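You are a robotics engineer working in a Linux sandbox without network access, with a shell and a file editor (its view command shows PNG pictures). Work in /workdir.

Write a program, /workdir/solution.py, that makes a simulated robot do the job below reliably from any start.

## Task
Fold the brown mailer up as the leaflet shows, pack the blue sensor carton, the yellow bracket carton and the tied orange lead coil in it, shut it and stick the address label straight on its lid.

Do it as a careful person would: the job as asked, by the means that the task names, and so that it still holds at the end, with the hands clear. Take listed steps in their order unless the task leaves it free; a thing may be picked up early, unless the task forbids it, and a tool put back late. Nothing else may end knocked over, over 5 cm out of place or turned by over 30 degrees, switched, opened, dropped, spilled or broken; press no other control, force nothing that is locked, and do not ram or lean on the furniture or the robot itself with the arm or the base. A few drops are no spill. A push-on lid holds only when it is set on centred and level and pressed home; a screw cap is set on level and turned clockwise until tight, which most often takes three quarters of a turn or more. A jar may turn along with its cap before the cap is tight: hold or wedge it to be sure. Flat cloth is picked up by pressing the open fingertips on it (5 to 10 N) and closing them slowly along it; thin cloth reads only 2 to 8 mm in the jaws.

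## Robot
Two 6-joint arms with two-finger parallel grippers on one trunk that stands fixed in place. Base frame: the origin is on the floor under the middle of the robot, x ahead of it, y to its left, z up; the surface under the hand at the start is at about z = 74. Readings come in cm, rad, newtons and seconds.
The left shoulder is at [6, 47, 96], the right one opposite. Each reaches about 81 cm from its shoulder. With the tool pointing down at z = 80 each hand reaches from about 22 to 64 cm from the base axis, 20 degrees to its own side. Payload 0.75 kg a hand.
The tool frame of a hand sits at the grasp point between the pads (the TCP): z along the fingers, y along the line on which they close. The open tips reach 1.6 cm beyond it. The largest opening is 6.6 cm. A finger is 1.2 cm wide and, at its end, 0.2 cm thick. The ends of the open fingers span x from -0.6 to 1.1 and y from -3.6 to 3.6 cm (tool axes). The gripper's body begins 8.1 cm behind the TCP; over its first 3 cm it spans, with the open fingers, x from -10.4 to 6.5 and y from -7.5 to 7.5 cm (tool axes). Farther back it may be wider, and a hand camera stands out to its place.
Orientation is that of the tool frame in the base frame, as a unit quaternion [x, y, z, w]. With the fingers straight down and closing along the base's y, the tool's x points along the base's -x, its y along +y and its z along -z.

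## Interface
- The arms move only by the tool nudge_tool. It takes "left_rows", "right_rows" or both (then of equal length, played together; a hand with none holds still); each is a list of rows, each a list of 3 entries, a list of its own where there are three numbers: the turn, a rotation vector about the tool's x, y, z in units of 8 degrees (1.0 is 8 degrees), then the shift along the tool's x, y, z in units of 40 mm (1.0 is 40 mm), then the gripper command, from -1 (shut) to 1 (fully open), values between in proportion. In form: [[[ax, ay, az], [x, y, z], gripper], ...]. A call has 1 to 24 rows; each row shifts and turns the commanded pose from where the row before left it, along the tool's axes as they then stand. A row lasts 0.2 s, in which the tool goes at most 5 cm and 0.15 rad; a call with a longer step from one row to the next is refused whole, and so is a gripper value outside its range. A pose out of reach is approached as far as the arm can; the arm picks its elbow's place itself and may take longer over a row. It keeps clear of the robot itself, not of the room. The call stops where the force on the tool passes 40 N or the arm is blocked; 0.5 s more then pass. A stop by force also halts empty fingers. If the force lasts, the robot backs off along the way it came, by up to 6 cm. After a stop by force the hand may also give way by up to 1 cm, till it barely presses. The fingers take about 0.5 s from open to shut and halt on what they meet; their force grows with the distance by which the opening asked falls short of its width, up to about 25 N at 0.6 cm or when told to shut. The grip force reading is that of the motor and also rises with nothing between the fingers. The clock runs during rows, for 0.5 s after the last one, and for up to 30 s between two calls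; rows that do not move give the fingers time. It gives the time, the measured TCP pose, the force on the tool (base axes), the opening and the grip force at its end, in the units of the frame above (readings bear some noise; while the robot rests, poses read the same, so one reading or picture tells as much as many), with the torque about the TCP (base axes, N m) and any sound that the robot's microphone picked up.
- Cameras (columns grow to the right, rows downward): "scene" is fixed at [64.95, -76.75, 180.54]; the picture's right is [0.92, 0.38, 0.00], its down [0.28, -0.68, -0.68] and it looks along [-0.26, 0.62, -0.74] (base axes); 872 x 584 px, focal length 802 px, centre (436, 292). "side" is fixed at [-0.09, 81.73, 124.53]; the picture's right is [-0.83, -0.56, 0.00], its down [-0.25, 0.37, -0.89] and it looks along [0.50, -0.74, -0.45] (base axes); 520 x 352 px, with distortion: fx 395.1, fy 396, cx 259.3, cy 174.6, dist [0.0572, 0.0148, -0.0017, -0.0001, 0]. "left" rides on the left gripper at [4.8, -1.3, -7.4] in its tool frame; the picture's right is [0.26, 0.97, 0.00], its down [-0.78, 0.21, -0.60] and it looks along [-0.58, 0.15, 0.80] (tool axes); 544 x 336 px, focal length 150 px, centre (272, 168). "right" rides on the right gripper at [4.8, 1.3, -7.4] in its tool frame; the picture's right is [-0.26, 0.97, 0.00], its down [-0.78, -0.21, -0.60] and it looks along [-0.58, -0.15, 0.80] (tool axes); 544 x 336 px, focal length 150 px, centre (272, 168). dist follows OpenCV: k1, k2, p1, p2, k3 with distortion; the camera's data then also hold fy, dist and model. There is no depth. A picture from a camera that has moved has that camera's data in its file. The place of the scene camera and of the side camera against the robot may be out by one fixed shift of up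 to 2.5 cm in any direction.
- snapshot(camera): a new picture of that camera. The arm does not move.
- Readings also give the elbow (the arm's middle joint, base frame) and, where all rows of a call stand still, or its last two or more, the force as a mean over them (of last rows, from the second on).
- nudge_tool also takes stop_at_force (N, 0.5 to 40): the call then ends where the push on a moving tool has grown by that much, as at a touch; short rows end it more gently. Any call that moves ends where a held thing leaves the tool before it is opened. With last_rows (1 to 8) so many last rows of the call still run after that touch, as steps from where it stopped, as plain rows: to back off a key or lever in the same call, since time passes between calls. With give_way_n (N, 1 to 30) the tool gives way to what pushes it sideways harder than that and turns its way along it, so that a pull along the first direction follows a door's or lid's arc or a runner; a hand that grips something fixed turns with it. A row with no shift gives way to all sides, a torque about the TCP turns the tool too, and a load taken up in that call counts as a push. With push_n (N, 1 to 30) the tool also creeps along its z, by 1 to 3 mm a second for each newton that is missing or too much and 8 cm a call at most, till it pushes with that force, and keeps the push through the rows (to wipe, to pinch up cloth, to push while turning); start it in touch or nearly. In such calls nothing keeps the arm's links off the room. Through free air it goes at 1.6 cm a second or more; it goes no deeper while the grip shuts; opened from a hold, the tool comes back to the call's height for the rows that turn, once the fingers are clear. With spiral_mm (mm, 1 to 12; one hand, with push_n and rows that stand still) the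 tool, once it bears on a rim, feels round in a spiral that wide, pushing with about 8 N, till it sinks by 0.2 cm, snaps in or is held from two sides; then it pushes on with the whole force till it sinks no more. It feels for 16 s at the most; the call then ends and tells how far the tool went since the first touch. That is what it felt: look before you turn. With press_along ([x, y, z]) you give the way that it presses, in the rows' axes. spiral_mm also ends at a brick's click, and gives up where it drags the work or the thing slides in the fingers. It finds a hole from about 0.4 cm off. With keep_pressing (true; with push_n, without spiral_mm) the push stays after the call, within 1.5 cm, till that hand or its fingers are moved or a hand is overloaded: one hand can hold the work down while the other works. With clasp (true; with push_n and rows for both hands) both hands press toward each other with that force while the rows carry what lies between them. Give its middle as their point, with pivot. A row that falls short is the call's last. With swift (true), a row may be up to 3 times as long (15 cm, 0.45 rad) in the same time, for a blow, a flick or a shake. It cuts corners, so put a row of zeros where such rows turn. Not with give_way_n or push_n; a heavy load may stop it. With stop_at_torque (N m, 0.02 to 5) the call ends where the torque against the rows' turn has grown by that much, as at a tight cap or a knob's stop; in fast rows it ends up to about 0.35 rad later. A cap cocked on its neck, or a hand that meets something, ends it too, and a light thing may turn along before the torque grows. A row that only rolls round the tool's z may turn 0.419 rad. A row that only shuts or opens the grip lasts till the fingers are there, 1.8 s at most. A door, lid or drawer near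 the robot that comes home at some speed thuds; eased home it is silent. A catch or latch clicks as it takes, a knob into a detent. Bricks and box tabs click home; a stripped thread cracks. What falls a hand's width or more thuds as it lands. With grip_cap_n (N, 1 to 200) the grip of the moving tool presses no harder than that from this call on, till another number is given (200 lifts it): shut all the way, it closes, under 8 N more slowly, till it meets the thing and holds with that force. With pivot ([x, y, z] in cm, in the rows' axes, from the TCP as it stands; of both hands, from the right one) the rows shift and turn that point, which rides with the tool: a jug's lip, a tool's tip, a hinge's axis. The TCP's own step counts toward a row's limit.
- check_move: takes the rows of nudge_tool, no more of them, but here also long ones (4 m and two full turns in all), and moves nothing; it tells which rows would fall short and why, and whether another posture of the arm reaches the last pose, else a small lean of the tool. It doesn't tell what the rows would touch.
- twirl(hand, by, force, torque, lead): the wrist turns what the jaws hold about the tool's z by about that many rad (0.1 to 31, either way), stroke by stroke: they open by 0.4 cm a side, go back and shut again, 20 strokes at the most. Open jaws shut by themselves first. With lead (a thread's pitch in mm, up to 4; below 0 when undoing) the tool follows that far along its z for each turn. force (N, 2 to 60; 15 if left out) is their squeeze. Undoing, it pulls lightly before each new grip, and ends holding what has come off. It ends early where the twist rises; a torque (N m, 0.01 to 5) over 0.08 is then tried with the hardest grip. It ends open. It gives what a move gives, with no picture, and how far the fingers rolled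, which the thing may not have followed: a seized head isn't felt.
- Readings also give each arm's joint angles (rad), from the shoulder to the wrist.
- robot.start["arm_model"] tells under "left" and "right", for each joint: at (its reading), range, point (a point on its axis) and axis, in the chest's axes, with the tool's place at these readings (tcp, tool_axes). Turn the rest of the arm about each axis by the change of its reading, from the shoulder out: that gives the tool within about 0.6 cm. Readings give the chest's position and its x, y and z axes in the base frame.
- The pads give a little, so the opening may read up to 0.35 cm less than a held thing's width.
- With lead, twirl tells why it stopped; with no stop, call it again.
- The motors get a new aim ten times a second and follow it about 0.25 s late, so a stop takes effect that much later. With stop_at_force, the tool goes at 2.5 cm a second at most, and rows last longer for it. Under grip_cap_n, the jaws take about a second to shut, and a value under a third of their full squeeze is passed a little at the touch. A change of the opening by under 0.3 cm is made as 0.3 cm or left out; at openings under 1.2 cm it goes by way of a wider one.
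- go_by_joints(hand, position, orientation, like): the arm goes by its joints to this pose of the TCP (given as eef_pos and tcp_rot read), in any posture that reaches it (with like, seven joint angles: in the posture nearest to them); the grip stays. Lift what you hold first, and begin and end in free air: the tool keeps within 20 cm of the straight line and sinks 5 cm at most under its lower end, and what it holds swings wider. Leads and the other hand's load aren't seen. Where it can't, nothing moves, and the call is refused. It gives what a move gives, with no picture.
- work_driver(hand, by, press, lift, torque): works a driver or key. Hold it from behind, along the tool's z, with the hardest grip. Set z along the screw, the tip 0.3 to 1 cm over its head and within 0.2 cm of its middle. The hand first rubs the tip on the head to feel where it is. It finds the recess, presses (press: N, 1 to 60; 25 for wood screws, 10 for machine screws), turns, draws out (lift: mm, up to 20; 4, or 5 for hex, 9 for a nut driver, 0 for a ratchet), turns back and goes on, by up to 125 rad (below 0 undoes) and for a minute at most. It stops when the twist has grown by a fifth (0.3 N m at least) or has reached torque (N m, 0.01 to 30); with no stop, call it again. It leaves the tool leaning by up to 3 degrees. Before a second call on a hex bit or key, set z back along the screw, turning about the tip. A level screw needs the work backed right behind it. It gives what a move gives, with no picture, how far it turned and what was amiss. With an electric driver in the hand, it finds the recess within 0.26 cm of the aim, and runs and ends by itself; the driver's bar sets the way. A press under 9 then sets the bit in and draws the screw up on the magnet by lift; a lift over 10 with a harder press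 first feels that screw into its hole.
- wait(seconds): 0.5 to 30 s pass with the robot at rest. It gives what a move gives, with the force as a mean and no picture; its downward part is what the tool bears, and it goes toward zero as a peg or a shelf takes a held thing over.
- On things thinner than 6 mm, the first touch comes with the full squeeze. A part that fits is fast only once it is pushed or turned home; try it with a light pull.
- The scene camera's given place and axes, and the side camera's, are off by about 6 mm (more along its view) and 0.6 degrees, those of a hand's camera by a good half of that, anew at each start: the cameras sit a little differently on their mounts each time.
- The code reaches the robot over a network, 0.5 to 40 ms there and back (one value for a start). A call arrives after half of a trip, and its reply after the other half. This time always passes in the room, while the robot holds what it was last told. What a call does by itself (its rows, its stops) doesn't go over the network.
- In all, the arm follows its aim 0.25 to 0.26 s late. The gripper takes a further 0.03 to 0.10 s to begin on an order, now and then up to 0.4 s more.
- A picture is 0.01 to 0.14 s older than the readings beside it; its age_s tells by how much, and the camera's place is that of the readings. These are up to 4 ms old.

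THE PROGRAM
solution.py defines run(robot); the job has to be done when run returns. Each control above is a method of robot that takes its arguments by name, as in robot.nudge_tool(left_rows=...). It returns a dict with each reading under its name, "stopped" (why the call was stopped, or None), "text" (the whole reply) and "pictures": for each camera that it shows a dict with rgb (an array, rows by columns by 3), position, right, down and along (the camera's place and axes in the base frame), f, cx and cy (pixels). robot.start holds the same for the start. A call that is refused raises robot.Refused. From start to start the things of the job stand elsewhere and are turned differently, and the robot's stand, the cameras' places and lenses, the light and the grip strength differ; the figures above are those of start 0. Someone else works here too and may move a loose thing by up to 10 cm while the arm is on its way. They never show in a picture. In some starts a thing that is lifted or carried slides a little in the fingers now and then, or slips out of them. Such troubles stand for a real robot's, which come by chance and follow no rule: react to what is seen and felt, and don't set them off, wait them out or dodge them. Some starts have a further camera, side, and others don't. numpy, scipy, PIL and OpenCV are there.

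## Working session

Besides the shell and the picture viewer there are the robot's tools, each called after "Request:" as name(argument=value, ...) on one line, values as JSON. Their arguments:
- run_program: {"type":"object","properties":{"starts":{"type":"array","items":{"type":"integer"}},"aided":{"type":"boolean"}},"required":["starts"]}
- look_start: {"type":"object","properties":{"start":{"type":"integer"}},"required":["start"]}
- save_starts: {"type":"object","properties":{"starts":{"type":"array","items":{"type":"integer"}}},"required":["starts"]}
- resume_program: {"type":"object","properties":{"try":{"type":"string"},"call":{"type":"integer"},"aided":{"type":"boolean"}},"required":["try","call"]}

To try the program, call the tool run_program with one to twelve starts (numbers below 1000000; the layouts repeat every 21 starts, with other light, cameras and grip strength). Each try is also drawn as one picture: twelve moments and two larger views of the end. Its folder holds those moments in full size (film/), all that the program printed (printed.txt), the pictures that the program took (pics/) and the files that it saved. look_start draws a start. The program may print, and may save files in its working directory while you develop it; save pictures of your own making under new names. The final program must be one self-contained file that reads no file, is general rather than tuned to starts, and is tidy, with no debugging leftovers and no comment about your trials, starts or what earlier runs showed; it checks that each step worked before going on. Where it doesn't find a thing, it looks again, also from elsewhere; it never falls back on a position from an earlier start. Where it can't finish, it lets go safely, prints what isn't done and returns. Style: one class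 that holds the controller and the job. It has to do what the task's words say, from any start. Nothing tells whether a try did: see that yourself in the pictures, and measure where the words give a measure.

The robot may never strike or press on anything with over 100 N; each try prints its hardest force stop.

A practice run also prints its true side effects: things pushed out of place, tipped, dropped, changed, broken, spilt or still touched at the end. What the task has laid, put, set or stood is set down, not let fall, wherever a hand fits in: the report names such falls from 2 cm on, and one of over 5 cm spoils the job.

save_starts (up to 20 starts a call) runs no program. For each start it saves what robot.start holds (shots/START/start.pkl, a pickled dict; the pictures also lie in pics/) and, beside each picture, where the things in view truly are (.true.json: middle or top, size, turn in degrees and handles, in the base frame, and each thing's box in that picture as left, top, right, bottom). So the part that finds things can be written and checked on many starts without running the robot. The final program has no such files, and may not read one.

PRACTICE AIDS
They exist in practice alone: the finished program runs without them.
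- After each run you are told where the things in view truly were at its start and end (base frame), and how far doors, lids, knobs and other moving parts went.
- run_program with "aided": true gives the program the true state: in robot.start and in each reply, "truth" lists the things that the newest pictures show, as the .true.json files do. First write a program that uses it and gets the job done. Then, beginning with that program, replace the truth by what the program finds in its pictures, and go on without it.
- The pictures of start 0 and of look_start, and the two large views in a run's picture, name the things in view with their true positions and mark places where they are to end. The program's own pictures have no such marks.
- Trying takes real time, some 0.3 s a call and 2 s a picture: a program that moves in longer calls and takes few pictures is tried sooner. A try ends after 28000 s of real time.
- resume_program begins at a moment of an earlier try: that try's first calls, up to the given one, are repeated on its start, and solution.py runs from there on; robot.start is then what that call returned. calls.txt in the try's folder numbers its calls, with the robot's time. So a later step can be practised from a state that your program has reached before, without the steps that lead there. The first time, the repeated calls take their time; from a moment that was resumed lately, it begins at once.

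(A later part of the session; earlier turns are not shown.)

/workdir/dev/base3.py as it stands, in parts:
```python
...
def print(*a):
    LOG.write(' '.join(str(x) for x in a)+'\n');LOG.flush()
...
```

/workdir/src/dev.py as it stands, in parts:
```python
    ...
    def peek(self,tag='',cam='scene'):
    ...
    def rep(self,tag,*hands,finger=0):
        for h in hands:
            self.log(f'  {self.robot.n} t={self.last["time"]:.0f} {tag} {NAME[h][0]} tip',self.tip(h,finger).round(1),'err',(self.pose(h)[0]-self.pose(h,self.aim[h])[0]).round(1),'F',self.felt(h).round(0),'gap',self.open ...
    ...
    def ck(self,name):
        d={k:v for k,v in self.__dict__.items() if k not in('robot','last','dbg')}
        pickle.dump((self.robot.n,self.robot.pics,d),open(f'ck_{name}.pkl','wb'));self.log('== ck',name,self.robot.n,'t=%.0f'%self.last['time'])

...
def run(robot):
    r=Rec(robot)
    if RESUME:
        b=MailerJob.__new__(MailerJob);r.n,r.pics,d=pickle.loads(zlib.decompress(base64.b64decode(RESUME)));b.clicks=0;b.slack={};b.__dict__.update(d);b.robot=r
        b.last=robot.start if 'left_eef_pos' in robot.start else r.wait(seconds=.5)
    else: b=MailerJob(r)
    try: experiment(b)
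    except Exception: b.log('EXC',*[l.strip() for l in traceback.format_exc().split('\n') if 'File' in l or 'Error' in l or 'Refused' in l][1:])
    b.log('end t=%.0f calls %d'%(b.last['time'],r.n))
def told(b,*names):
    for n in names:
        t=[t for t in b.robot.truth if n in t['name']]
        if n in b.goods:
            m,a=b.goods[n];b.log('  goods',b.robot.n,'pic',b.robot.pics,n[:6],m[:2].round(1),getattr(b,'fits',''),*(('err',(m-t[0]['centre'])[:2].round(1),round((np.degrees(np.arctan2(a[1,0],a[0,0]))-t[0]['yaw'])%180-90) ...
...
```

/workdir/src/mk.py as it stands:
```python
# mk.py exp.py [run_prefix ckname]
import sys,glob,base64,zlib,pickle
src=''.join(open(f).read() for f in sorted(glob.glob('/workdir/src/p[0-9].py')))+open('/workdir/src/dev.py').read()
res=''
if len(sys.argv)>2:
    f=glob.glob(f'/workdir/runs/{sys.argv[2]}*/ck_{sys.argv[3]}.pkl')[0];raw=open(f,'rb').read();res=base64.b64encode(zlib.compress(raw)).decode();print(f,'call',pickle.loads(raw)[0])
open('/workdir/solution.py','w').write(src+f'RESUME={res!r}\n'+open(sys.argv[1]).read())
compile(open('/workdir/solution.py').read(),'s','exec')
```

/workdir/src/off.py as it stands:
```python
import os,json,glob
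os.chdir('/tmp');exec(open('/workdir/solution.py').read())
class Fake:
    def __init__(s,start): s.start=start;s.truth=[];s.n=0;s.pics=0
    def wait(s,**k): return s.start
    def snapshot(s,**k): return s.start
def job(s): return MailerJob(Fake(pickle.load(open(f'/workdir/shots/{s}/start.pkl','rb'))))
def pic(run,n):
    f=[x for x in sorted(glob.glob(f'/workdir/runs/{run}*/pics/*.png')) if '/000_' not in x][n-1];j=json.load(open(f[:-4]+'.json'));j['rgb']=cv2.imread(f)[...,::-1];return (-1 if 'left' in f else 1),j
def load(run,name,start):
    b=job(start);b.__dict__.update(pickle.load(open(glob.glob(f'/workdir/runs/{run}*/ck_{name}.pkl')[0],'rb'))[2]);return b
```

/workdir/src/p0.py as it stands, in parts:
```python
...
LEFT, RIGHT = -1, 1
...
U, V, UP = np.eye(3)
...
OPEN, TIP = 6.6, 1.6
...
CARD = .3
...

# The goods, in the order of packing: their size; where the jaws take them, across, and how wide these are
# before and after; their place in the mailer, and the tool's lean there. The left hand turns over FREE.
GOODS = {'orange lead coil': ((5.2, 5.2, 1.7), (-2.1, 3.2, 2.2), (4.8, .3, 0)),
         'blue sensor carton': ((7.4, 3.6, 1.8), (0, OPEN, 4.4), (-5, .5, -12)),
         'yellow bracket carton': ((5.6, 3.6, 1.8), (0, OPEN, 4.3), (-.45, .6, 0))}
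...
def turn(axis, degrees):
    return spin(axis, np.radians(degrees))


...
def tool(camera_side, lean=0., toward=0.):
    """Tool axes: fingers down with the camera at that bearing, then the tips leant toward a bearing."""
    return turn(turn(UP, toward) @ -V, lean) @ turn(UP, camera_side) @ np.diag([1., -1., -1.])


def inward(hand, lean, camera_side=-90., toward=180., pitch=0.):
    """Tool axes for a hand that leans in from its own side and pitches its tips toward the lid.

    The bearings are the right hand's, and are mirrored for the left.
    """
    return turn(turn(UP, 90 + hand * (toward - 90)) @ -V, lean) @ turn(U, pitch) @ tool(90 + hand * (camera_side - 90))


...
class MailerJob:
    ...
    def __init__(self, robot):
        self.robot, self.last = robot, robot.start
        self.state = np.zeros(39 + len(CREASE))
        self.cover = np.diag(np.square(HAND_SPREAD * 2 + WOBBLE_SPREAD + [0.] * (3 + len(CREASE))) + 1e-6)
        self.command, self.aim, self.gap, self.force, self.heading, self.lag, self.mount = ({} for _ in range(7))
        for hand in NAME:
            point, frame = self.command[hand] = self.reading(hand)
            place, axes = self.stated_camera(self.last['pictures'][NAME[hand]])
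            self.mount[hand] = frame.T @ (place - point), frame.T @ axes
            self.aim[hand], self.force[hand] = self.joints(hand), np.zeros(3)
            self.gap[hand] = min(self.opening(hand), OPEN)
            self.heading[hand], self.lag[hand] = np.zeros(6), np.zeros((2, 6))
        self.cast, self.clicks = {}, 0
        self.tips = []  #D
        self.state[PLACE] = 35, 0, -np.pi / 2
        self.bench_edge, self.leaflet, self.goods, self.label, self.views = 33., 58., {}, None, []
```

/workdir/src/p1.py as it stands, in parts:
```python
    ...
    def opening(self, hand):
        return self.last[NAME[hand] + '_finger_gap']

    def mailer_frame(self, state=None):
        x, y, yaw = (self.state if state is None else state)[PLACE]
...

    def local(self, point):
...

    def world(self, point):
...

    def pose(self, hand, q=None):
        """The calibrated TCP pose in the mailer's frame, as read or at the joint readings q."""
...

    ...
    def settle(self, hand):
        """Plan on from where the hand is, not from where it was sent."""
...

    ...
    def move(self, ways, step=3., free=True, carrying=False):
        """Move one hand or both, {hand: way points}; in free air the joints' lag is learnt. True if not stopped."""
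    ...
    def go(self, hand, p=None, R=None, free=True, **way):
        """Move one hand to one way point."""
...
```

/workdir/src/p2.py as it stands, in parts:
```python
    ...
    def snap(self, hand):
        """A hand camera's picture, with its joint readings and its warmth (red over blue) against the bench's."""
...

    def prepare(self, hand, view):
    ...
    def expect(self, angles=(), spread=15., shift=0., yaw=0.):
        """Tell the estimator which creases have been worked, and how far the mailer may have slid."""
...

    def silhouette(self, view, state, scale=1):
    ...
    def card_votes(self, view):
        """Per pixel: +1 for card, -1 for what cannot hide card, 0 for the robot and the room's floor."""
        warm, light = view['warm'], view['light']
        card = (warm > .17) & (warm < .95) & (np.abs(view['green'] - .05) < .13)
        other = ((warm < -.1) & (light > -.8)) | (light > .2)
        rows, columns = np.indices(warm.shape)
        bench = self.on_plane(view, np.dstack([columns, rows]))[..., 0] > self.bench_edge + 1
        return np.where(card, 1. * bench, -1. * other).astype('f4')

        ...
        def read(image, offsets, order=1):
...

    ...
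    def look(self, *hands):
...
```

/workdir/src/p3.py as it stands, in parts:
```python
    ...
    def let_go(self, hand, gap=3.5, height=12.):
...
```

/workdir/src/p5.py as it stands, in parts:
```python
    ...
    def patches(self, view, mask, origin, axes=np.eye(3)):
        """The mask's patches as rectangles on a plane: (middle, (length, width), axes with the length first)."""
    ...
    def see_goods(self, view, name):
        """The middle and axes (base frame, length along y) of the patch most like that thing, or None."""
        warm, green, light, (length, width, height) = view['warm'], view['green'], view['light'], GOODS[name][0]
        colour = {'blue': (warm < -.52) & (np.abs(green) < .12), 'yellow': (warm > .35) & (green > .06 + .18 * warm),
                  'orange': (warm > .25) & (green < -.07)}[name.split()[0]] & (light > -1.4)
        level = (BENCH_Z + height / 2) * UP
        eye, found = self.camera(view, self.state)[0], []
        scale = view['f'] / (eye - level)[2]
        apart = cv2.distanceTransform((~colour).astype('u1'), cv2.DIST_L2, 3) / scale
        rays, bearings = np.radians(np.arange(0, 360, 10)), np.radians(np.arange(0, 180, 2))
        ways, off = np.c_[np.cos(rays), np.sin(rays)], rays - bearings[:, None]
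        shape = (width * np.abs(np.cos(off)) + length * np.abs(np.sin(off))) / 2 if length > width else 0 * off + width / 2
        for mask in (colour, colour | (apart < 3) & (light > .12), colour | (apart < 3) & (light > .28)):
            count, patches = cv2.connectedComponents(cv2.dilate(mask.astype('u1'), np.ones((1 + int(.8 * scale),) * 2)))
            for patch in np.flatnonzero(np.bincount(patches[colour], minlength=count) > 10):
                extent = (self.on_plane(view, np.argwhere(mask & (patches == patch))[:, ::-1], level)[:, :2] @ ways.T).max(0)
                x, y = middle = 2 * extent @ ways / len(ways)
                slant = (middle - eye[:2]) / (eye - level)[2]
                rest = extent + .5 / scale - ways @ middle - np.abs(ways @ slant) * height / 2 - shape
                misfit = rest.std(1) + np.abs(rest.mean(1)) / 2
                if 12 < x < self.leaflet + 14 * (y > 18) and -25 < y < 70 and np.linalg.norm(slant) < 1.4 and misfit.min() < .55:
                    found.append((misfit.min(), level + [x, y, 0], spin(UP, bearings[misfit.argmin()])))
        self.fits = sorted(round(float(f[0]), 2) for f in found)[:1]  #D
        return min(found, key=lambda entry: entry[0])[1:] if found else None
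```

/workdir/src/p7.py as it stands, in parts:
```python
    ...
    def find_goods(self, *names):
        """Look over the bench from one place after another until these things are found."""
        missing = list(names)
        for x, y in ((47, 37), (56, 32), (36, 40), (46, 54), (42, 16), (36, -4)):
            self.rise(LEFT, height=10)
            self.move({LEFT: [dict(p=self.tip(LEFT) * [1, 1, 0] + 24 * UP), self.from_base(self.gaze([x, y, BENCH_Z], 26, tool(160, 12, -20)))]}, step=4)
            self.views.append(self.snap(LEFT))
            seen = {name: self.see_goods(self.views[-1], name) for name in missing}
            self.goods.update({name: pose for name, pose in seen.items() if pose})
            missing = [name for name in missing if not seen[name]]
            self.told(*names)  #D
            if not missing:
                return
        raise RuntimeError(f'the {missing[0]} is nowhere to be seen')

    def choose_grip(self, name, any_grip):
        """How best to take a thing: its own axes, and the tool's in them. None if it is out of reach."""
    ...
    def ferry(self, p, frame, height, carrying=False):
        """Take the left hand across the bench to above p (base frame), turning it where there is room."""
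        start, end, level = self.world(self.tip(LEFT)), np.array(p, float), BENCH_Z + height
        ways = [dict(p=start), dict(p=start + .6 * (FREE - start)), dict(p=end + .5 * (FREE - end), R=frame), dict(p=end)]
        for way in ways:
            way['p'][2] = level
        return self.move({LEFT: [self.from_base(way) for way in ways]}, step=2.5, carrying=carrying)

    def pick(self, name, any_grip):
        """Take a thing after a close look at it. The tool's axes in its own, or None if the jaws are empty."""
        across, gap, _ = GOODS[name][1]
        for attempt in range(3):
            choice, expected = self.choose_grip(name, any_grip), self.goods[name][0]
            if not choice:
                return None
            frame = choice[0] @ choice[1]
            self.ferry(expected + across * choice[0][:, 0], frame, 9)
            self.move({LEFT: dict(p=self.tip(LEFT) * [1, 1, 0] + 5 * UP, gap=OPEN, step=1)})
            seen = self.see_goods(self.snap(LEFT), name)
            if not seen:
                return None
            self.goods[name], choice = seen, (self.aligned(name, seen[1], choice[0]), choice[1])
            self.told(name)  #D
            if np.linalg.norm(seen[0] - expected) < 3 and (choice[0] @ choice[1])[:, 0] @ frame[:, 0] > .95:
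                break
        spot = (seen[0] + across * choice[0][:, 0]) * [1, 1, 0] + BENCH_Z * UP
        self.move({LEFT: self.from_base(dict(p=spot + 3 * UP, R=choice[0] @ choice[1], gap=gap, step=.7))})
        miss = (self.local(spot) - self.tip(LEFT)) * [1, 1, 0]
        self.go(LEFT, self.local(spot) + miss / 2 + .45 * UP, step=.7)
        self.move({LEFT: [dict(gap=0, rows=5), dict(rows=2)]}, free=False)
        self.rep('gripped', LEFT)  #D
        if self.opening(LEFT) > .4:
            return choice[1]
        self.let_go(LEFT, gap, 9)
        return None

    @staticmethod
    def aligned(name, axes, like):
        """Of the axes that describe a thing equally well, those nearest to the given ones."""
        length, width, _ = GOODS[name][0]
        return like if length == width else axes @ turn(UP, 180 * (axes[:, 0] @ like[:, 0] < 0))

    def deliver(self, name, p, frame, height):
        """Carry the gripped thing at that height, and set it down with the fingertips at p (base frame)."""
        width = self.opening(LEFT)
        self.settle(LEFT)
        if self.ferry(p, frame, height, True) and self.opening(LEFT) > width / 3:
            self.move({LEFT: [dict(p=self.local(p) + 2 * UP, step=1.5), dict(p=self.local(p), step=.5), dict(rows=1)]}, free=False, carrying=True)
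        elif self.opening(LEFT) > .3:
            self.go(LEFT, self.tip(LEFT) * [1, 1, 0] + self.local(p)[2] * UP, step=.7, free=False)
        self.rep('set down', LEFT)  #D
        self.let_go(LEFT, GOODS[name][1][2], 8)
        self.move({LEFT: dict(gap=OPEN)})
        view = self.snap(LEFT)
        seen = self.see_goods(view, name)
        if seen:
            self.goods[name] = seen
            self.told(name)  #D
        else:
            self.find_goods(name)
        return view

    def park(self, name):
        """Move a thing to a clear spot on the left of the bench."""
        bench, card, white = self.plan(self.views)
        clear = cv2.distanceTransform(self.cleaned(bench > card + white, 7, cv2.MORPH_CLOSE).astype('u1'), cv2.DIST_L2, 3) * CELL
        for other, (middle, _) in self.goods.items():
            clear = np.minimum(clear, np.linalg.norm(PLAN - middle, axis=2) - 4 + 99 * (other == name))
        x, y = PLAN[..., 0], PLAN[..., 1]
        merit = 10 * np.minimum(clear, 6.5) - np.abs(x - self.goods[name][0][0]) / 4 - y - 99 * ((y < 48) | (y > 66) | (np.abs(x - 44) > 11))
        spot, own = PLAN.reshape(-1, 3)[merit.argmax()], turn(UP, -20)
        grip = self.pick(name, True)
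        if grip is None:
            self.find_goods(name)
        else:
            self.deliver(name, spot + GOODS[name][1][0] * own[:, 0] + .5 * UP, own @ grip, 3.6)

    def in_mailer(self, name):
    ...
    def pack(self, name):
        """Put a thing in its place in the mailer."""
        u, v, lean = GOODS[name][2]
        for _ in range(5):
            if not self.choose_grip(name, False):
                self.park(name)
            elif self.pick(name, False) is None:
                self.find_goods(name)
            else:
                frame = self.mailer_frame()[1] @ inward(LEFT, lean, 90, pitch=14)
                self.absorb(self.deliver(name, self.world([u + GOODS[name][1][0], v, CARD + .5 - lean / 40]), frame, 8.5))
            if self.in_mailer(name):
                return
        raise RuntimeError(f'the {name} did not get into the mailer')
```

View /workdir/v/s.png

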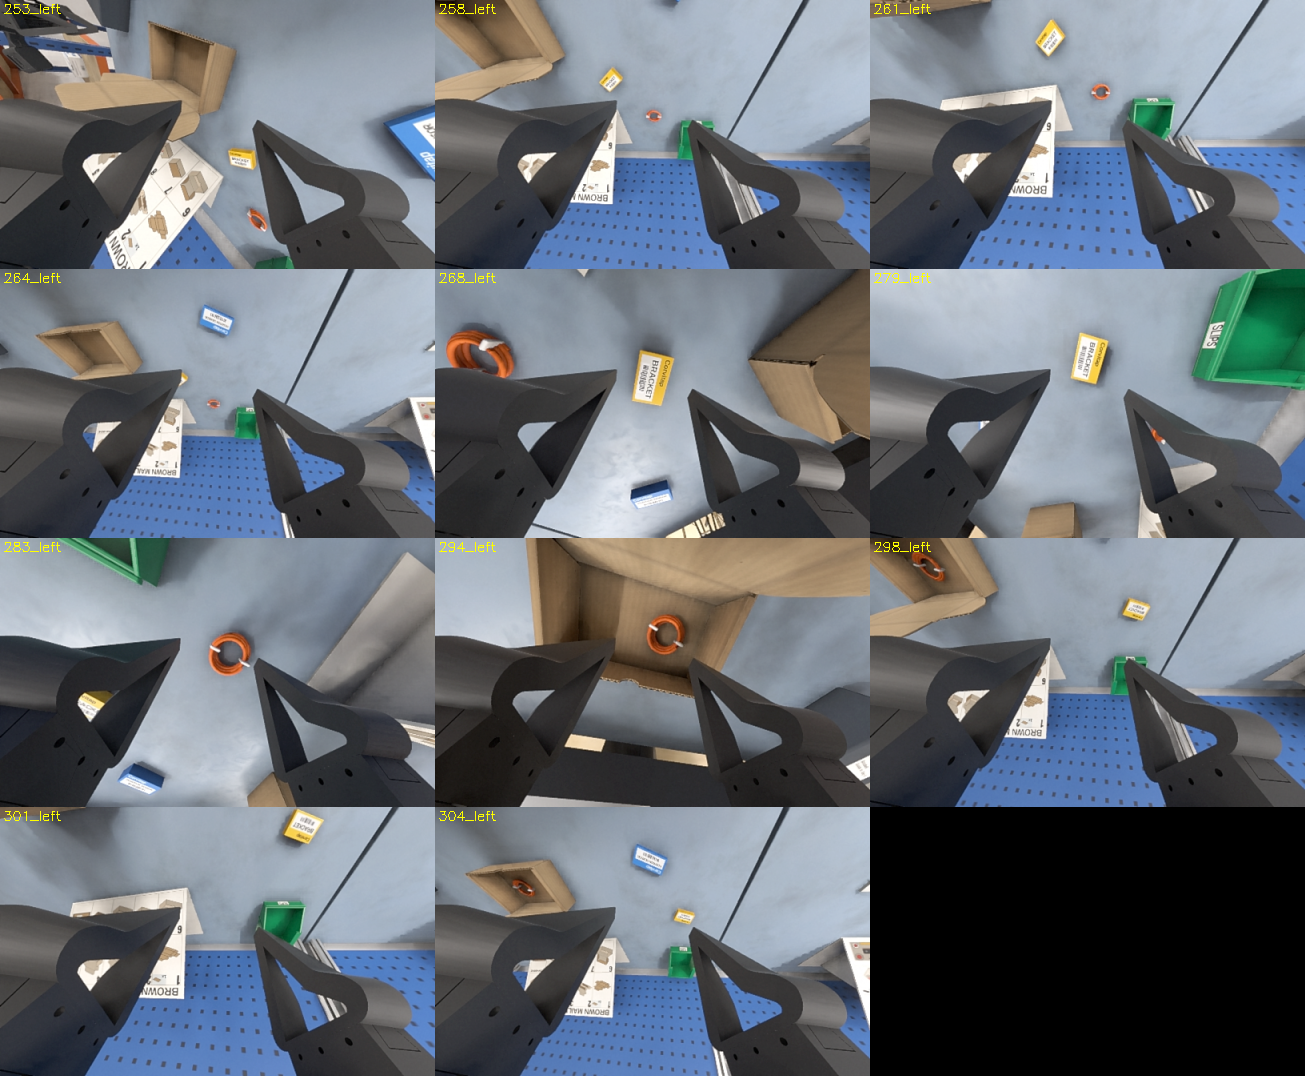

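```bash
cd /workdir; ls runs/067_start20/film runs/067_start20; cat > /tmp/a.py <<'EOF'
exec(open('/workdir/src/off.py').read())
b=load('067','found',20)
f='/workdir/runs/067_start20/pics/294_left';j=json.load(open(f+'.json'));j['rgb']=cv2.imread(f+'.png')[...,::-1]
v=b.prepare(-1,j)
for y in (120,):
  for x in range(255,320,3): print(x,v['warm'][y,x].round(2),v['green'][y,x].round(2),v['light'][y,x].round(2))
w=(v['warm']>.3);print(np.percentile(v['warm'][w],[5,50,95]),np.percentile((v['green']/v['warm'])[w],[2,5,10,50,95,99.9]))
EOF
python3 /tmp/a.py; python3 - <<'EOF'
import cv2,glob,numpy as np
fs=sorted(glob.glob('/workdir/runs/067_start20/film/*.png'));print(fs)
EOF
```

```text
runs/067_start20:
calls.txt
ck_found.pkl
film
film.png
fit
log.txt
pics
printed.txt
rec.pkl
solution.py

runs/067_start20/film:
00_0s.png
01_27s.png
02_44s.png
03_69s.png
04_109s.png
05_138s.png
06_165s.png
07_234s.png
08_278s.png
09_347s.png
10_406s.png
11_490s.png
255 0.48 0.03 -0.36
258 0.47 0.04 -0.38
261 0.46 0.03 -0.43
264 0.83 -0.03 -0.48
267 1.35 -0.06 -0.52
270 1.7 -0.06 -1.36
273 1.32 -0.11 -1.4
276 1.03 -0.08 -1.72
279 0.6 0.0 -1.32
282 0.55 0.01 -0.98
285 0.48 0.02 -0.66
288 0.48 0.02 -0.63
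291 0.48 0.02 -0.62
294 0.45 0.02 -0.59
297 0.44 0.02 -0.65
300 0.42 0.01 -0.7
303 1.11 -0.04 -0.75
306 1.73 0.03 -0.95
309 1.67 -0.04 -1.4
312 0.92 -0.05 -1.33
315 0.53 0.02 -1.05
318 0.48 0.04 -0.82
[0.38 0.44 0.68] [-0.02  0.04  0.05  0.09  0.13  0.17]
['/workdir/runs/067_start20/film/00_0s.png', '/workdir/runs/067_start20/film/01_27s.png', '/workdir/runs/067_start20/film/02_44s.png', '/workdir/runs/067_start20/film/03_69s.png', '/workdir/runs/067_start20/film/04_109s.png', '/workdir/runs/067_start20/film/05_138s.png', '/workdir/runs/067_start20/film/06_165s.png', '/workdir/runs/067_start20/film/07_234s.png', '/workdir/runs/067_start20/film/08_278s.png', '/workdir/runs/067_start20/film/09_347s.png', '/workdir/runs/067_start20/film/10_406s.png', '/workdir/runs/067_start20/film/11_490s.png']
```

```bash
cd /workdir/src; python3 - <<'EOF'
s=open('p5.py').read()
s=s.replace("'orange': (warm > .25) & (green < -.07)}[name.split()[0]] & (light > -1.4)","'orange': (warm > .25) & (green < .1 * warm - .1)}[name.split()[0]] & (light > -1.8)")
open('p5.py','w').write(s)
s=open('p7.py').read()
s=s.replace("for x, y in ((47, 37), (56, 32), (36, 40), (46, 54), (42, 16), (36, -4)):","for x, y in ((46, 36), (46, 46), (54, 30), (46, 58), (40, 16), (36, 0)):")
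s=s.replace("26, tool(160, 12, -20)))","24, tool(90)))")
s=s.replace("        self.rep('gripped', LEFT)  #D\n","        self.rep('gripped', LEFT)  #D\n        self.peek('', 'left');self.told(name)  #D\n")
s=s.replace("self.opening(LEFT) > width / 3:\n","self.opening(LEFT) > width / 3:\n            self.peek('', 'left');self.told(name)  #D\n")
s=s.replace("        self.rep('set down', LEFT)  #D\n","        self.rep('set down', LEFT)  #D\n        self.peek('', 'left');self.told(name)  #D\n")
open('p7.py','w').write(s)
EOF
cat > x17.py <<'EOF'
def experiment(b):
    b.quiet=0;b.tell=lambda *a:None;b.find_goods(*GOODS)
    for n in GOODS: b.pack(n)
    del b.tell;b.peek();b.ck('packed')
EOF
python3 mk.py x17.py 067 found
```

```text
/workdir/runs/067_start20/ck_found.pkl call 229
```

Request:
resume_program(try="067_start20", call=229, aided=true)

```text
start 20: the program ran to its end; ended at 518 s after 57 calls; force stops 0; side effects: none; picture: runs/068_start20/film.png
truly, at the start (base frame, cm): brown mailer middle [31.3, 0.2, 74.1], turned -87.0 degrees; blue sensor carton middle [35.0, 38.4, 74.9], turned -115.0 degrees; brown mailer inside top [31.7, 0.3, 74.3], turned -87.0 degrees; yellow bracket carton middle [44.7, 23.5, 74.9], turned 130.0 degrees; tied orange lead coil middle [64.7, 34.0, 74.8], turned -112.0 degrees; address label middle [27.2, -33.1, 81.5], turned -118.0 degrees; brown mailer back wall middle [39.8, 0.7, 74.1], turned to -0.0 degrees (shut 90.0, open 0.0); brown mailer right back ear middle [40.3, -10.8, 74.1], turned to 0.0 degrees (shut 90.0, open 0.0); brown mailer right outer wall middle [32.0, -12.0, 74.1], turned to -0.0 degrees (shut 90.0, open 0.0); brown mailer right wall top middle [32.2, -15.2, 74.1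], turned to 0.0 degrees (shut 90.0, open 0.0); brown mailer front wall middle [22.8, -0.2, 74.1], turned to 0.0 degrees (shut 90.0, open 0.0); brown mailer right front ear middle [23.5, -11.7, 74.1], turned to -0.0 degrees (shut 90.0, open 0.0); brown mailer lid middle [48.2, 1.2, 74.1], turned to -0.0 degrees (shut 90.0, open 0.0); brown mailer right inner wall middle [32.3, -18.4, 74.1], turned to 0.0 degrees (shut 90.0, open 0.0); brown mailer right lid wing middle [48.9, -9.1, 74.1], turned to 0.0 degrees (shut 90.0, open 0.0); brown mailer left back ear middle [39.0, 12.2, 74.1], turned to 0.0 degrees (shut 90.0, open 0.0)
truly, at the end (base frame, cm): brown mailer middle [39.5, 4.4, 74.1], turned -91.0 degrees; blue sensor carton middle [40.2, 9.8, 75.2], turned 0.0 degrees; brown mailer inside top [39.9, 4.4, 74.3], turned -91.0 degrees; yellow bracket carton middle [40.3, 4.9, 76.1], turned -180.0 degrees; tied orange lead coil middle [39.7, 1.1, 75.1], turned -129.0 degrees; address label middle [27.2, -33.1, 81.5], turned -118.0 degrees; brown mailer lid middle [45.3, 4.3, 85.4], turned to -0.0 degrees (shut 90.0, open 0.0); brown mailer front wall middle [33.9, 4.5, 77.0], turned to 89.9 degrees (shut 90.0, open 0.0); brown mailer back wall middle [45.2, 4.3, 77.1], turned to 89.4 degrees (shut 90.0, open 0.0); brown mailer left wall top middle [39.7, 13.4, 80.0], turned to 79.3 degrees (shut 90.0, open 0.0); brown mailer right wall top middle [39.4, -4.6, 80.0], turned to 80.5 degrees (shut 90.0, open 0.0); brown mailer left inner wall middle [39.7, 13.1, 77.2], turned to 99.9 degrees (shut 90.0, open 0.0); brown mailer right inner wall middle [39.4, -4.2, 77.2], turned to 98.7 degrees (shut 90.0, open 0.0); brown mailer left front ear middle [36.6, 13.5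, 76.9], turned to 89.5 degrees (shut 90.0, open 0.0); brown mailer left outer wall middle [39.7, 13.8, 77.1], turned to 89.6 degrees (shut 90.0, open 0.0); brown mailer right outer wall middle [39.4, -4.9, 77.1], turned to 89.6 degrees (shut 90.0, open 0.0)
truly, parts that move: brown mailer back wall turns from 90 (shut) to 0 (open) degrees: -0 at the start, -0 to 89.4 on the way, 89.4 at the end; brown mailer right back ear turns from 90 (shut) to 0 (open) degrees: 0 at the start, 0 to 89.5 on the way, 89.5 at the end; brown mailer right outer wall turns from 90 (shut) to 0 (open) degrees: -0 at the start, -0 to 89.6 on the way, 89.6 at the end; brown mailer right wall top turns from 90 (shut) to 0 (open) degrees: 0 at the start, 0 to 80.5 on the way, 80.5 at the end; brown mailer front wall turns from 90 (shut) to 0 (open) degrees: 0 at the start, 0 to 89.9 on the way, 89.9 at the end; brown mailer right front ear turns from 90 (shut) to 0 (open) degrees: -0 at the start, -0 to 89.5 on the way, 89.5 at the end; brown mailer lid turns from 90 (shut) to 0 (open) degrees: -0 at the start, -0.1 to -0 on the way, -0 at the end; brown mailer right inner wall turns from 90 (shut) to 0 (open) degrees: 0 at the start, 0 to 98.7 on the way, 98.7 at the end
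```

```bash
cd /workdir; ./L; python3 sheet.py last left 4 .6 - -16
```

```text
/workdir/runs/068_start20
  goods 232 pic 61 orange [65.5 33.9] [0.19] err [ 0.8 -0.1] 22 z 74.8 tilt 0 loc [-30.4  25.7]
  goods 232 pic 61 blue s [35.6 38.1] [0.19] err [ 0.6 -0.3] -1 z 74.9 tilt 0 loc [-35.1  -4. ]
  goods 232 pic 61 yellow [52.1 22.6] [0.19] err [ 0.6 -0.5] 1 z 74.9 tilt 0 loc [-19.6  12.4]
  goods 236 pic 62 orange [65.1 33.6] [0.13] err [ 0.4 -0.4] 22 z 74.8 tilt 0 loc [-30.4  25.7]
  239 t=429 gripped l tip [-32.   25.6   0.2] err [ 0.1 -0.2 -0.3] F [2. 8. 0.] gap 1.27 29.6
  goods 240 pic 63 orange [65.1 33.6] [0.13] err [ 0.5 -0.5] 24 z 74.9 tilt 1 loc [-30.5  25.6]
  goods 243 pic 64 orange [65.1 33.6] [0.13] err [26.  34.1] 33 z 83.0 tilt 1 loc [ 3.9 -0.2]
  244 t=438 set down l tip [2.  0.4 0.5] err [-0.7  0.1 -0.3] F [-5. -3.  5.] gap 1.22 27.7
  goods 245 pic 65 orange [65.1 33.6] [0.13] err [25.5 33.7] 35 z 75.3 tilt 3 loc [3.5 0.3]
  goods 249 pic 66 orange [39.9  0.1] [0.12] err [ 0.3 -0.4] 36 z 75.1 tilt 0 loc [2.9 0.3]
 look pic66 l ok 107 0.50 [ 39.3   3.3 -89.4] err [ 0.  -0.5 -0.4] front=90(90) back=89(89) fearL=90 bearL=90 outerL=89 ridgeL=82(79) innerL=97(100) fearR=90 bearR=90(90)
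  goods 253 pic 67 blue s [35.4 38.2] [0.09] err [ 0.4 -0.2] -1 z 74.9 tilt 0 loc [-35.1  -4. ]
  256 t=460 gripped l tip [-35.1  -4.    0.4] err [-0.1 -0.2 -0. ] F [ 1.  3. -0.] gap 3.48 32.3
  goods 257 pic 68 blue s [35.4 38.2] [0.09] err [ 0.8 -0.4] -1 z 75.0 tilt 0 loc [-35.3  -4.4]
  goods 260 pic 69 blue s [35.4 38.2] [0.09] err [-4.1 28.8] 63 z 82.3 tilt 14 loc [-6.1  0.2]
  261 t=472 set down l tip [-5.7  0.6  1.1] err [-0.7  0.1 -0. ] F [-1. -3. 10.] gap 3.48 32.8
  goods 262 pic 70 blue s [35.4 38.2] [0.09] err [-4.4 28.6] 63 z 75.6 tilt 14 loc [-6.3  0.5]
  goods 266 pic 71 blue s [39.9  9.8] [0.18] err [ 0.2 -0.4] 2 z 75.2 tilt 0 loc [-6.9  0.5]
 look pic71 l BAD 105 1.00 [ 39.3   3.3 -89.6] err [ 0.2 -1.5  1.4] front=90(90) back=89(89) fearL=90(90) bearL=90(90) outerL=89(90) ridgeL=82(79) innerL=97(100) fearR=90
  goods 271 pic 72 yellow [51.6 22.5] [0.07] err [ 0.1 -0.6] -1 z 74.9 tilt 0 loc [-19.7  12.4]
  274 t=497 gripped l tip [-18.9  12.7   0.6] err [0.1 0.1 0.1] F [2. 3. 1.] gap 3.48 32.8
  goods 275 pic 73 yellow [51.6 22.5] [0.07] err [ 0.1 -0.6] -1 z 74.9 tilt 0 loc [-19.7  12.4]
  goods 279 pic 74 yellow [51.6 22.5] [0.07] err [12.  18.2] -57 z 82.5 tilt 1 loc [-1.   0.3]
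  280 t=513 set down l tip [-0.4  1.2  2.5] err [0.1 0.6 1.6] F [-7. -5. 20.] gap 3.48 32.4
  goods 281 pic 75 yellow [51.6 22.5] [0.07] err [11.4 18.2] -57 z 76.9 tilt 1 loc [-1.   0.9]
  goods 285 pic 76 yellow [40.4  4.2] [0.29] err [ 0.1 -0.7] -2 z 76.1 tilt 39 loc [-1.6  1. ]
 look pic76 l ok 109 0.75 [ 39.3   3.3 -89.6] err [-0.2 -1.1  1.4] front=90(90) back=89(89) fearL=90(90) bearL=90 outerL=89(90) ridgeL=82(79) innerL=97(100) fearR=90 bear
 #286 pic77  TRUE [39.5, 4.4] -91.0  front=90 back=89 fearL=90 outerL=90 ridgeL=79 innerL=100 outerR=90 ridgeR=80 innerR=99
== ck packed 286 t=517
end t=517 calls 286
/workdir/runs/068_start20 16
```

View /workdir/v/s.png

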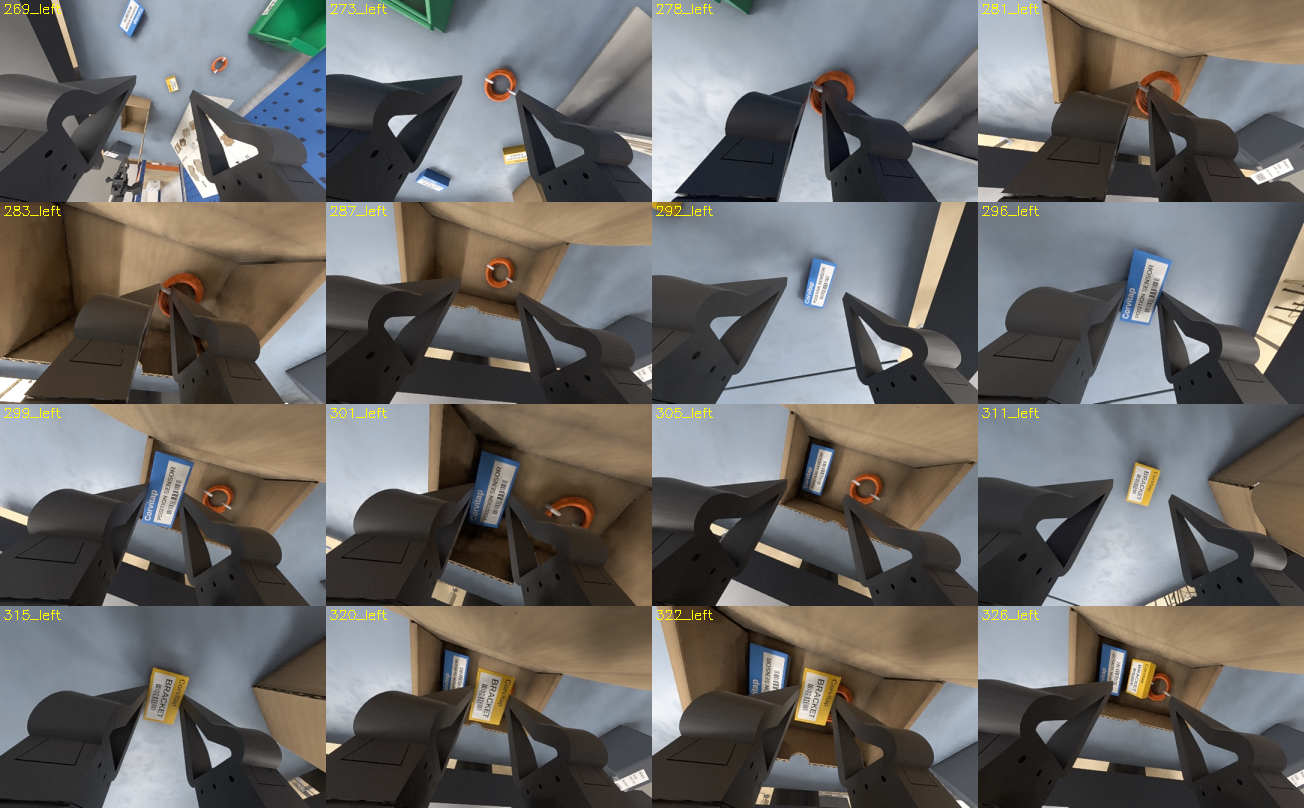

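```bash
cd /workdir/src; python3 - <<'EOF'
s=open('p0.py').read()
a=s.index('# The goods,');b=s.index('FREE =')
s=s[:a]+'''# The goods, in the order of packing: their size; the point where the jaws take them, and the jaws' width before and
# after; their place in the mailer, how far they are slid left to it, and the tool's lean there.
GOODS = {'blue sensor carton': ((7.4, 3.6, 1.8), (np.zeros(3), OPEN, 4.4), (-5.1, .6, 1.2, -12)),
         'yellow bracket carton': ((5.6, 3.6, 1.8), (-V, OPEN, 4.3), (-.7, 1.6, 1.5, 0)),
         'orange lead coil': ((5.2, 5.2, 1.7), (-2 * U, 3.2, 2.7), (4.9, -.6, 0, 0))}

# Where the left hand has room to turn (base frame).
'''+s[b:]
open('p0.py','w').write(s)
s=open('p7.py').read()
a=s.index('    def pick(');b=s.index('    def park(')
s=s[:a]+'''    def pick(self, name, any_grip):
        """Take a thing after a close look at it. The tool's axes in its own, or None if the jaws are empty."""
        (length, width, _), (point, gap, _), _ = GOODS[name]
        for _ in range(3):
            choice, expected = self.choose_grip(name, any_grip), self.goods[name][0]
            if not choice:
                return None
            planned, grip = choice
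            self.ferry(expected + planned @ point, planned @ grip, 9)
            self.go(LEFT, self.tip(LEFT) * [1, 1, 0] + 5 * UP, gap=OPEN, step=1)
            seen = self.see_goods(self.snap(LEFT), name)
            if not seen:
                return None
            middle, axes = self.goods[name] = seen
            own = planned if length == width else axes @ turn(UP, 180 * (axes[:, 0] @ planned[:, 0] < 0))
            self.told(name)  #D
            if np.linalg.norm(middle - expected) < 3 and own[:, 0] @ planned[:, 0] > .95:
                break
        spot = self.local(middle + own @ point) * [1, 1, 0]
        self.go(LEFT, spot + 3 * UP, self.mailer_frame()[1].T @ own @ grip, gap=gap, step=.7)
        self.go(LEFT, spot + (spot - self.tip(LEFT)) * [.5, .5, 0] + .5 * UP, step=.7)
        self.move({LEFT: [dict(gap=0, rows=5), dict(rows=2)]}, free=False)
        self.rep('gripped', LEFT)  #D
        if self.opening(LEFT) > .4:
            return grip
        self.let_go(LEFT, gap, 9)
        return None

    def set_down(self, name, spot, slide=0.):
        """Lower the carried thing until the fingertips are at that spot, let it go, and see where it lies."""
        if self.opening(LEFT) > .3:
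            beside = spot + slide * U
            for up in (4, 2.5, .3):
                self.move({LEFT: dict(p=beside + up * UP, step=.8)}, free=up > 2, carrying=True)
                self.rep('lower', LEFT)  #D
            self.move({LEFT: dict(p=spot + (beside - self.tip(LEFT)) * [.6, .6, 0], step=.4, rows=2)}, free=False, carrying=True)
            self.rep('set down', LEFT)  #D
            self.peek('', 'left');self.told(name)  #D
        tip, frame = self.tip(LEFT), self.pose(LEFT)[1]
        self.move({LEFT: [dict(gap=GOODS[name][1][2], rows=4), dict(rows=1), dict(p=tip - 3 * frame[:, 2], step=1)]}, free=False)
        self.go(LEFT, (tip - 8 * frame[:, 2]) * [1, 1, 0] + 9 * UP, gap=OPEN)
        seen = self.see_goods(self.snap(LEFT), name)
        if seen:
            self.goods[name] = seen
            self.told(name)  #D
        else:
            self.find_goods(name)

'''+s[b:]
s=s.replace("            self.deliver(name, spot + GOODS[name][1][0] * own[:, 0] + .5 * UP, own @ grip, 3.6)","""            spot = spot + own @ GOODS[name][1][0]
            self.ferry(spot, own @ grip, 4, True)
            self.set_down(name, self.local(spot) + .5 * UP)""")
a=s.index("                frame = self.mailer_frame()[1] @ inward(LEFT, lean");b=s.index("            if self.in_mailer(name):")
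s=s[:a]+'''                spot = [u, v, CARD + .5 - lean / 40] + GOODS[name][1][0]
                if self.ferry(self.world(spot + slide * U), self.mailer_frame()[1] @ inward(LEFT, lean, 90, pitch=14), 8.5, True):
                    self.expect(shift=.4, yaw=1.5)
                    self.look(LEFT)
                self.set_down(name, spot, slide)
'''+s[b:]
s=s.replace("u, v, lean = GOODS[name][2]","u, v, slide, lean = GOODS[name][2]")
s=s.replace("        start, end, level = self.world(self.tip(LEFT))","        self.settle(LEFT)\n        start, end, level = self.world(self.tip(LEFT))")
open('p7.py','w').write(s)
s=open('p2.py').read()
s=s.replace("""        return np.where(card, 1. * bench, -1. * other).astype('f4')""","""        count, patches, sizes, _ = cv2.connectedComponentsWithStats(other.astype('u1'))
        inside = self.silhouette(view, self.state) > 0
        enclosed = np.bincount(patches[inside], minlength=count) == sizes[:, 4]
        return np.where(card, 1. * bench, -1. * (other & ~(enclosed[patches] & self.packing))).astype('f4')""")
s=s.replace('''"""Per pixel: +1 for card, -1 for what cannot hide card, 0 for the robot and the room's floor."""''','''"""Per pixel: +1 for card, -1 for what cannot hide card, 0 for the robot, the room's floor, goods and label."""''')
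open('p2.py','w').write(s)
s=open('p0.py').read()
s=s.replace("self.cast, self.clicks = {}, 0","self.cast, self.clicks, self.packing = {}, 0, False")
open('p0.py','w').write(s)
s=open('dev.py').read()
s=s.replace("b.clicks=0;","b.clicks=0;b.packing=False;")
open('dev.py','w').write(s)
EOF
sed -i 's/b.quiet=0;/b.quiet=0;b.packing=True;/' x17.py; python3 mk.py x17.py 067 found
```

```text
/workdir/runs/067_start20/ck_found.pkl call 229
```

Request:
resume_program(try="067_start20", call=229, aided=true)

```text
start 20: the program ran to its end; ended at 518 s after 60 calls; force stops 0; side effects: none; picture: runs/069_start20/film.png
truly, at the start (base frame, cm): brown mailer middle [31.3, 0.2, 74.1], turned -87.0 degrees; blue sensor carton middle [35.0, 38.4, 74.9], turned -115.0 degrees; brown mailer inside top [31.7, 0.3, 74.3], turned -87.0 degrees; yellow bracket carton middle [44.7, 23.5, 74.9], turned 130.0 degrees; tied orange lead coil middle [64.7, 34.0, 74.8], turned -112.0 degrees; address label middle [27.2, -33.1, 81.5], turned -118.0 degrees; brown mailer back wall middle [39.8, 0.7, 74.1], turned to -0.0 degrees (shut 90.0, open 0.0); brown mailer right back ear middle [40.3, -10.8, 74.1], turned to 0.0 degrees (shut 90.0, open 0.0); brown mailer right outer wall middle [32.0, -12.0, 74.1], turned to -0.0 degrees (shut 90.0, open 0.0); brown mailer right wall top middle [32.2, -15.2, 74.1], turned to 0.0 degrees (shut 90.0, open 0.0); brown mailer front wall middle [22.8, -0.2, 74.1], turned to 0.0 degrees (shut 90.0, open 0.0); brown mailer right front ear middle [23.5, -11.7, 74.1], turned to -0.0 degrees (shut 90.0, open 0.0); brown mailer lid middle [48.2, 1.2, 74.1], turned to -0.0 degrees (shut 90.0, open 0.0); brown mailer right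 inner wall middle [32.3, -18.4, 74.1], turned to 0.0 degrees (shut 90.0, open 0.0); brown mailer right lid wing middle [48.9, -9.1, 74.1], turned to 0.0 degrees (shut 90.0, open 0.0); brown mailer left back ear middle [39.0, 12.2, 74.1], turned to 0.0 degrees (shut 90.0, open 0.0)
truly, at the end (base frame, cm): brown mailer middle [39.0, 3.8, 74.1], turned -90.0 degrees; blue sensor carton middle [39.8, 9.2, 75.2], turned 0.0 degrees; brown mailer inside top [39.4, 3.8, 74.3], turned -90.0 degrees; yellow bracket carton middle [40.8, 4.6, 75.2], turned 180.0 degrees; tied orange lead coil middle [38.6, -1.2, 75.1], turned -131.0 degrees; address label middle [27.2, -33.1, 81.5], turned -118.0 degrees; brown mailer right wall top middle [39.1, -5.3, 80.0], turned to 80.5 degrees (shut 90.0, open 0.0); brown mailer front wall middle [33.4, 3.7, 77.0], turned to 89.9 degrees (shut 90.0, open 0.0); brown mailer lid middle [44.8, 3.8, 85.4], turned to -0.1 degrees (shut 90.0, open 0.0); brown mailer right inner wall middle [39.1, -4.9, 77.2], turned to 98.7 degrees (shut 90.0, open 0.0); brown mailer right outer wall middle [39.1, -5.6, 77.1], turned to 89.6 degrees (shut 90.0, open 0.0); brown mailer right lid wing middle [44.9, -6.5, 85.5], turned to 0.0 degrees (shut 90.0, open 0.0); brown mailer back wall middle [44.7, 3.8, 77.1], turned to 89.4 degrees (shut 90.0, open 0.0); brown mailer tuck flap middle [44.9, 3.8, 93.5], turned to -0.0 degrees (shut 90.0, open 0.0); brown mailer left wall top middle [39.0, 12.8, 80.0], turned to 79.3 degrees (shut 90.0, open 0.0); brown mailer left inner wall middle [39.0, 12.4, 77.2], turned to 99.9 degrees (shut 90.0, open 0.0)
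truly, parts that move: brown mailer back wall turns from 90 (shut) to 0 (open) degrees: -0 at the start, -0 to 89.4 on the way, 89.4 at the end; brown mailer right back ear turns from 90 (shut) to 0 (open) degrees: 0 at the start, 0 to 89.5 on the way, 89.5 at the end; brown mailer right outer wall turns from 90 (shut) to 0 (open) degrees: -0 at the start, -0 to 89.6 on the way, 89.6 at the end; brown mailer right wall top turns from 90 (shut) to 0 (open) degrees: 0 at the start, 0 to 80.5 on the way, 80.5 at the end; brown mailer front wall turns from 90 (shut) to 0 (open) degrees: 0 at the start, 0 to 89.9 on the way, 89.9 at the end; brown mailer right front ear turns from 90 (shut) to 0 (open) degrees: -0 at the start, -0 to -0 on the way, -0 at the end; brown mailer lid turns from 90 (shut) to 0 (open) degrees: -0 at the start, -0.1 to -0 on the way, -0.1 at the end; brown mailer right inner wall turns from 90 (shut) to 0 (open) degrees: 0 at the start, 0 to 98.7 on the way, 98.7 at the end
```

```bash
cd /workdir; ./L 125; python3 sheet.py last left 4 .6 - -12
```

```text
/workdir/runs/069_start20
  goods 232 pic 61 blue s [35.6 38.1] [0.31] err [ 0.6 -0.3] -1 z 74.9 tilt 0 loc [-35.1  -4. ]
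  goods 232 pic 61 yellow [52.1 22.8] [0.31] err [ 0.6 -0.3] 1 z 74.9 tilt 0 loc [-19.6  12.4]
  goods 232 pic 61 orange [65.6 33.8] [0.31] err [ 0.9 -0.2] 22 z 74.8 tilt 0 loc [-30.4  25.7]
  goods 236 pic 62 blue s [35.5 38.2] [0.08] err [ 0.5 -0.2] -1 z 74.9 tilt 0 loc [-35.1  -4. ]
  239 t=430 gripped l tip [-34.9  -3.6   0.4] err [-0.  -0.1 -0.1] F [1. 3. 0.] gap 3.48 33.4
 look pic63 l BAD 86 0.50 [ 39.4   2.9 -89.3] err [ 0.2 -0.6 -0.3] front=90(90) back=89(89) fearL=90(90) bearL=90(90) outerL=
  243 t=442 lower l tip [-4.4  0.7  4.3] err [-0.5  0.1 -0.8] F [0. 0. 1.] gap 3.48 33.6
  244 t=443 lower l tip [-4.3  0.8  3.2] err [-0.4  0.1 -0.4] F [1. 0. 0.] gap 3.48 32.8
  245 t=444 lower l tip [-4.4  0.7  1.1] err [-0.5  0.1 -0.3] F [-0.  1.  2.] gap 3.48 32.6
  246 t=446 set down l tip [-4.9  0.7  1.1] err [-0.1  0.2  0. ] F [ 6.  3. -1.] gap 3.48 33.5
  goods 247 pic 64 blue s [35.5 38.2] [0.08] err [-4.3 29.4] 64 z 75.6 tilt 13 loc [-5.4  0.6]
  goods 250 pic 65 blue s [40.1  8.7] [0.17] err [ 0.4 -0.4] 2 z 75.2 tilt 0 loc [-5.7  0.5]
  goods 255 pic 66 yellow [51.7 22.5] [0.07] err [ 0.2 -0.6] -1 z 74.9 tilt 0 loc [-19.6  12.4]
  258 t=468 gripped l tip [-19.9  11.9   0.3] err [ 0.  -0.2 -0.2] F [ 2.  3. -1.] gap 3.48 32.6
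 look pic67 l ok 98 0.50 [ 39.3   3.2 -90. ] err [ 0.3 -0.6  0. ] front=90(90) back=89(89) fearL=90 bearL=90 outerL=89 ridgeL
  263 t=484 lower l tip [0.4 0.7 4.5] err [-0.4  0.1 -0.3] F [1. 1. 1.] gap 3.48 32.5
  264 t=485 lower l tip [0.6 0.7 3.2] err [-0.2  0.1 -0.1] F [ 2.  1. -0.] gap 3.48 32.8
  265 t=486 lower l tip [0.4 0.6 0.9] err [-0.4  0.  -0.2] F [1. 1. 1.] gap 3.48 32.8
  266 t=487 set down l tip [-0.6  0.7  0.5] err [-0.2  0.1 -0.3] F [ 6.  4. -2.] gap 3.48 32.9
  goods 267 pic 68 yellow [51.7 22.5] [0.07] err [10.9 18.1] -56 z 75.2 tilt 1 loc [-1.2  1.5]
  goods 270 pic 69 yellow [41.1  4. ] [0.16] err [ 0.3 -0.5] 1 z 75.2 tilt 0 loc [-1.3  1.5]
  goods 274 pic 70 orange [65.1 33.6] [0.12] err [ 0.4 -0.4] 22 z 74.8 tilt 0 loc [-30.8  25.4]
  277 t=503 gripped l tip [-32.3  25.4   0.3] err [ 0.1 -0.  -0.2] F [-0. -3.  2.] gap 1.25 29.7
 look pic71 l ok 111 0.75 [ 39.3   3.3 -89.9] err [ 0.3 -0.5  0.1] front=90(90) back=89(89) fearL=90 bearL=90 outerL=89 ridge
  281 t=511 lower l tip [ 2.5 -0.6  4.4] err [-0.3 -0.  -0.4] F [ 1. -0.  1.] gap 1.25 28.5
  282 t=512 lower l tip [ 2.5 -0.5  3. ] err [-0.4  0.1 -0.3] F [1. 0. 1.] gap 1.25 29.6
  283 t=513 lower l tip [ 2.4 -0.5  0.7] err [-0.4  0.1 -0.4] F [-0. -0.  2.] gap 1.22 29.1
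  284 t=514 set down l tip [ 2.9 -0.4  0.6] err [-0.3  0.2 -0.2] F [-6. -3.  3.] gap 1.22 29.3
  goods 285 pic 72 orange [65.1 33.6] [0.12] err [26.4 34.6] 34 z 75.2 tilt 1 loc [ 4.3 -0.6]
  goods 288 pic 73 orange [38.9 -1.7] [0.13] err [ 0.3 -0.5] 41 z 75.1 tilt 0 loc [ 4.5 -0.7]
 #289 pic74  TRUE [39.0, 3.8] -90.0  front=90 back=89 ridgeL=79 innerL=100 outerR=90 ridgeR=80 innerR=99
== ck packed 289 t=518
end t=518 calls 289
/workdir/runs/069_start20 12
```

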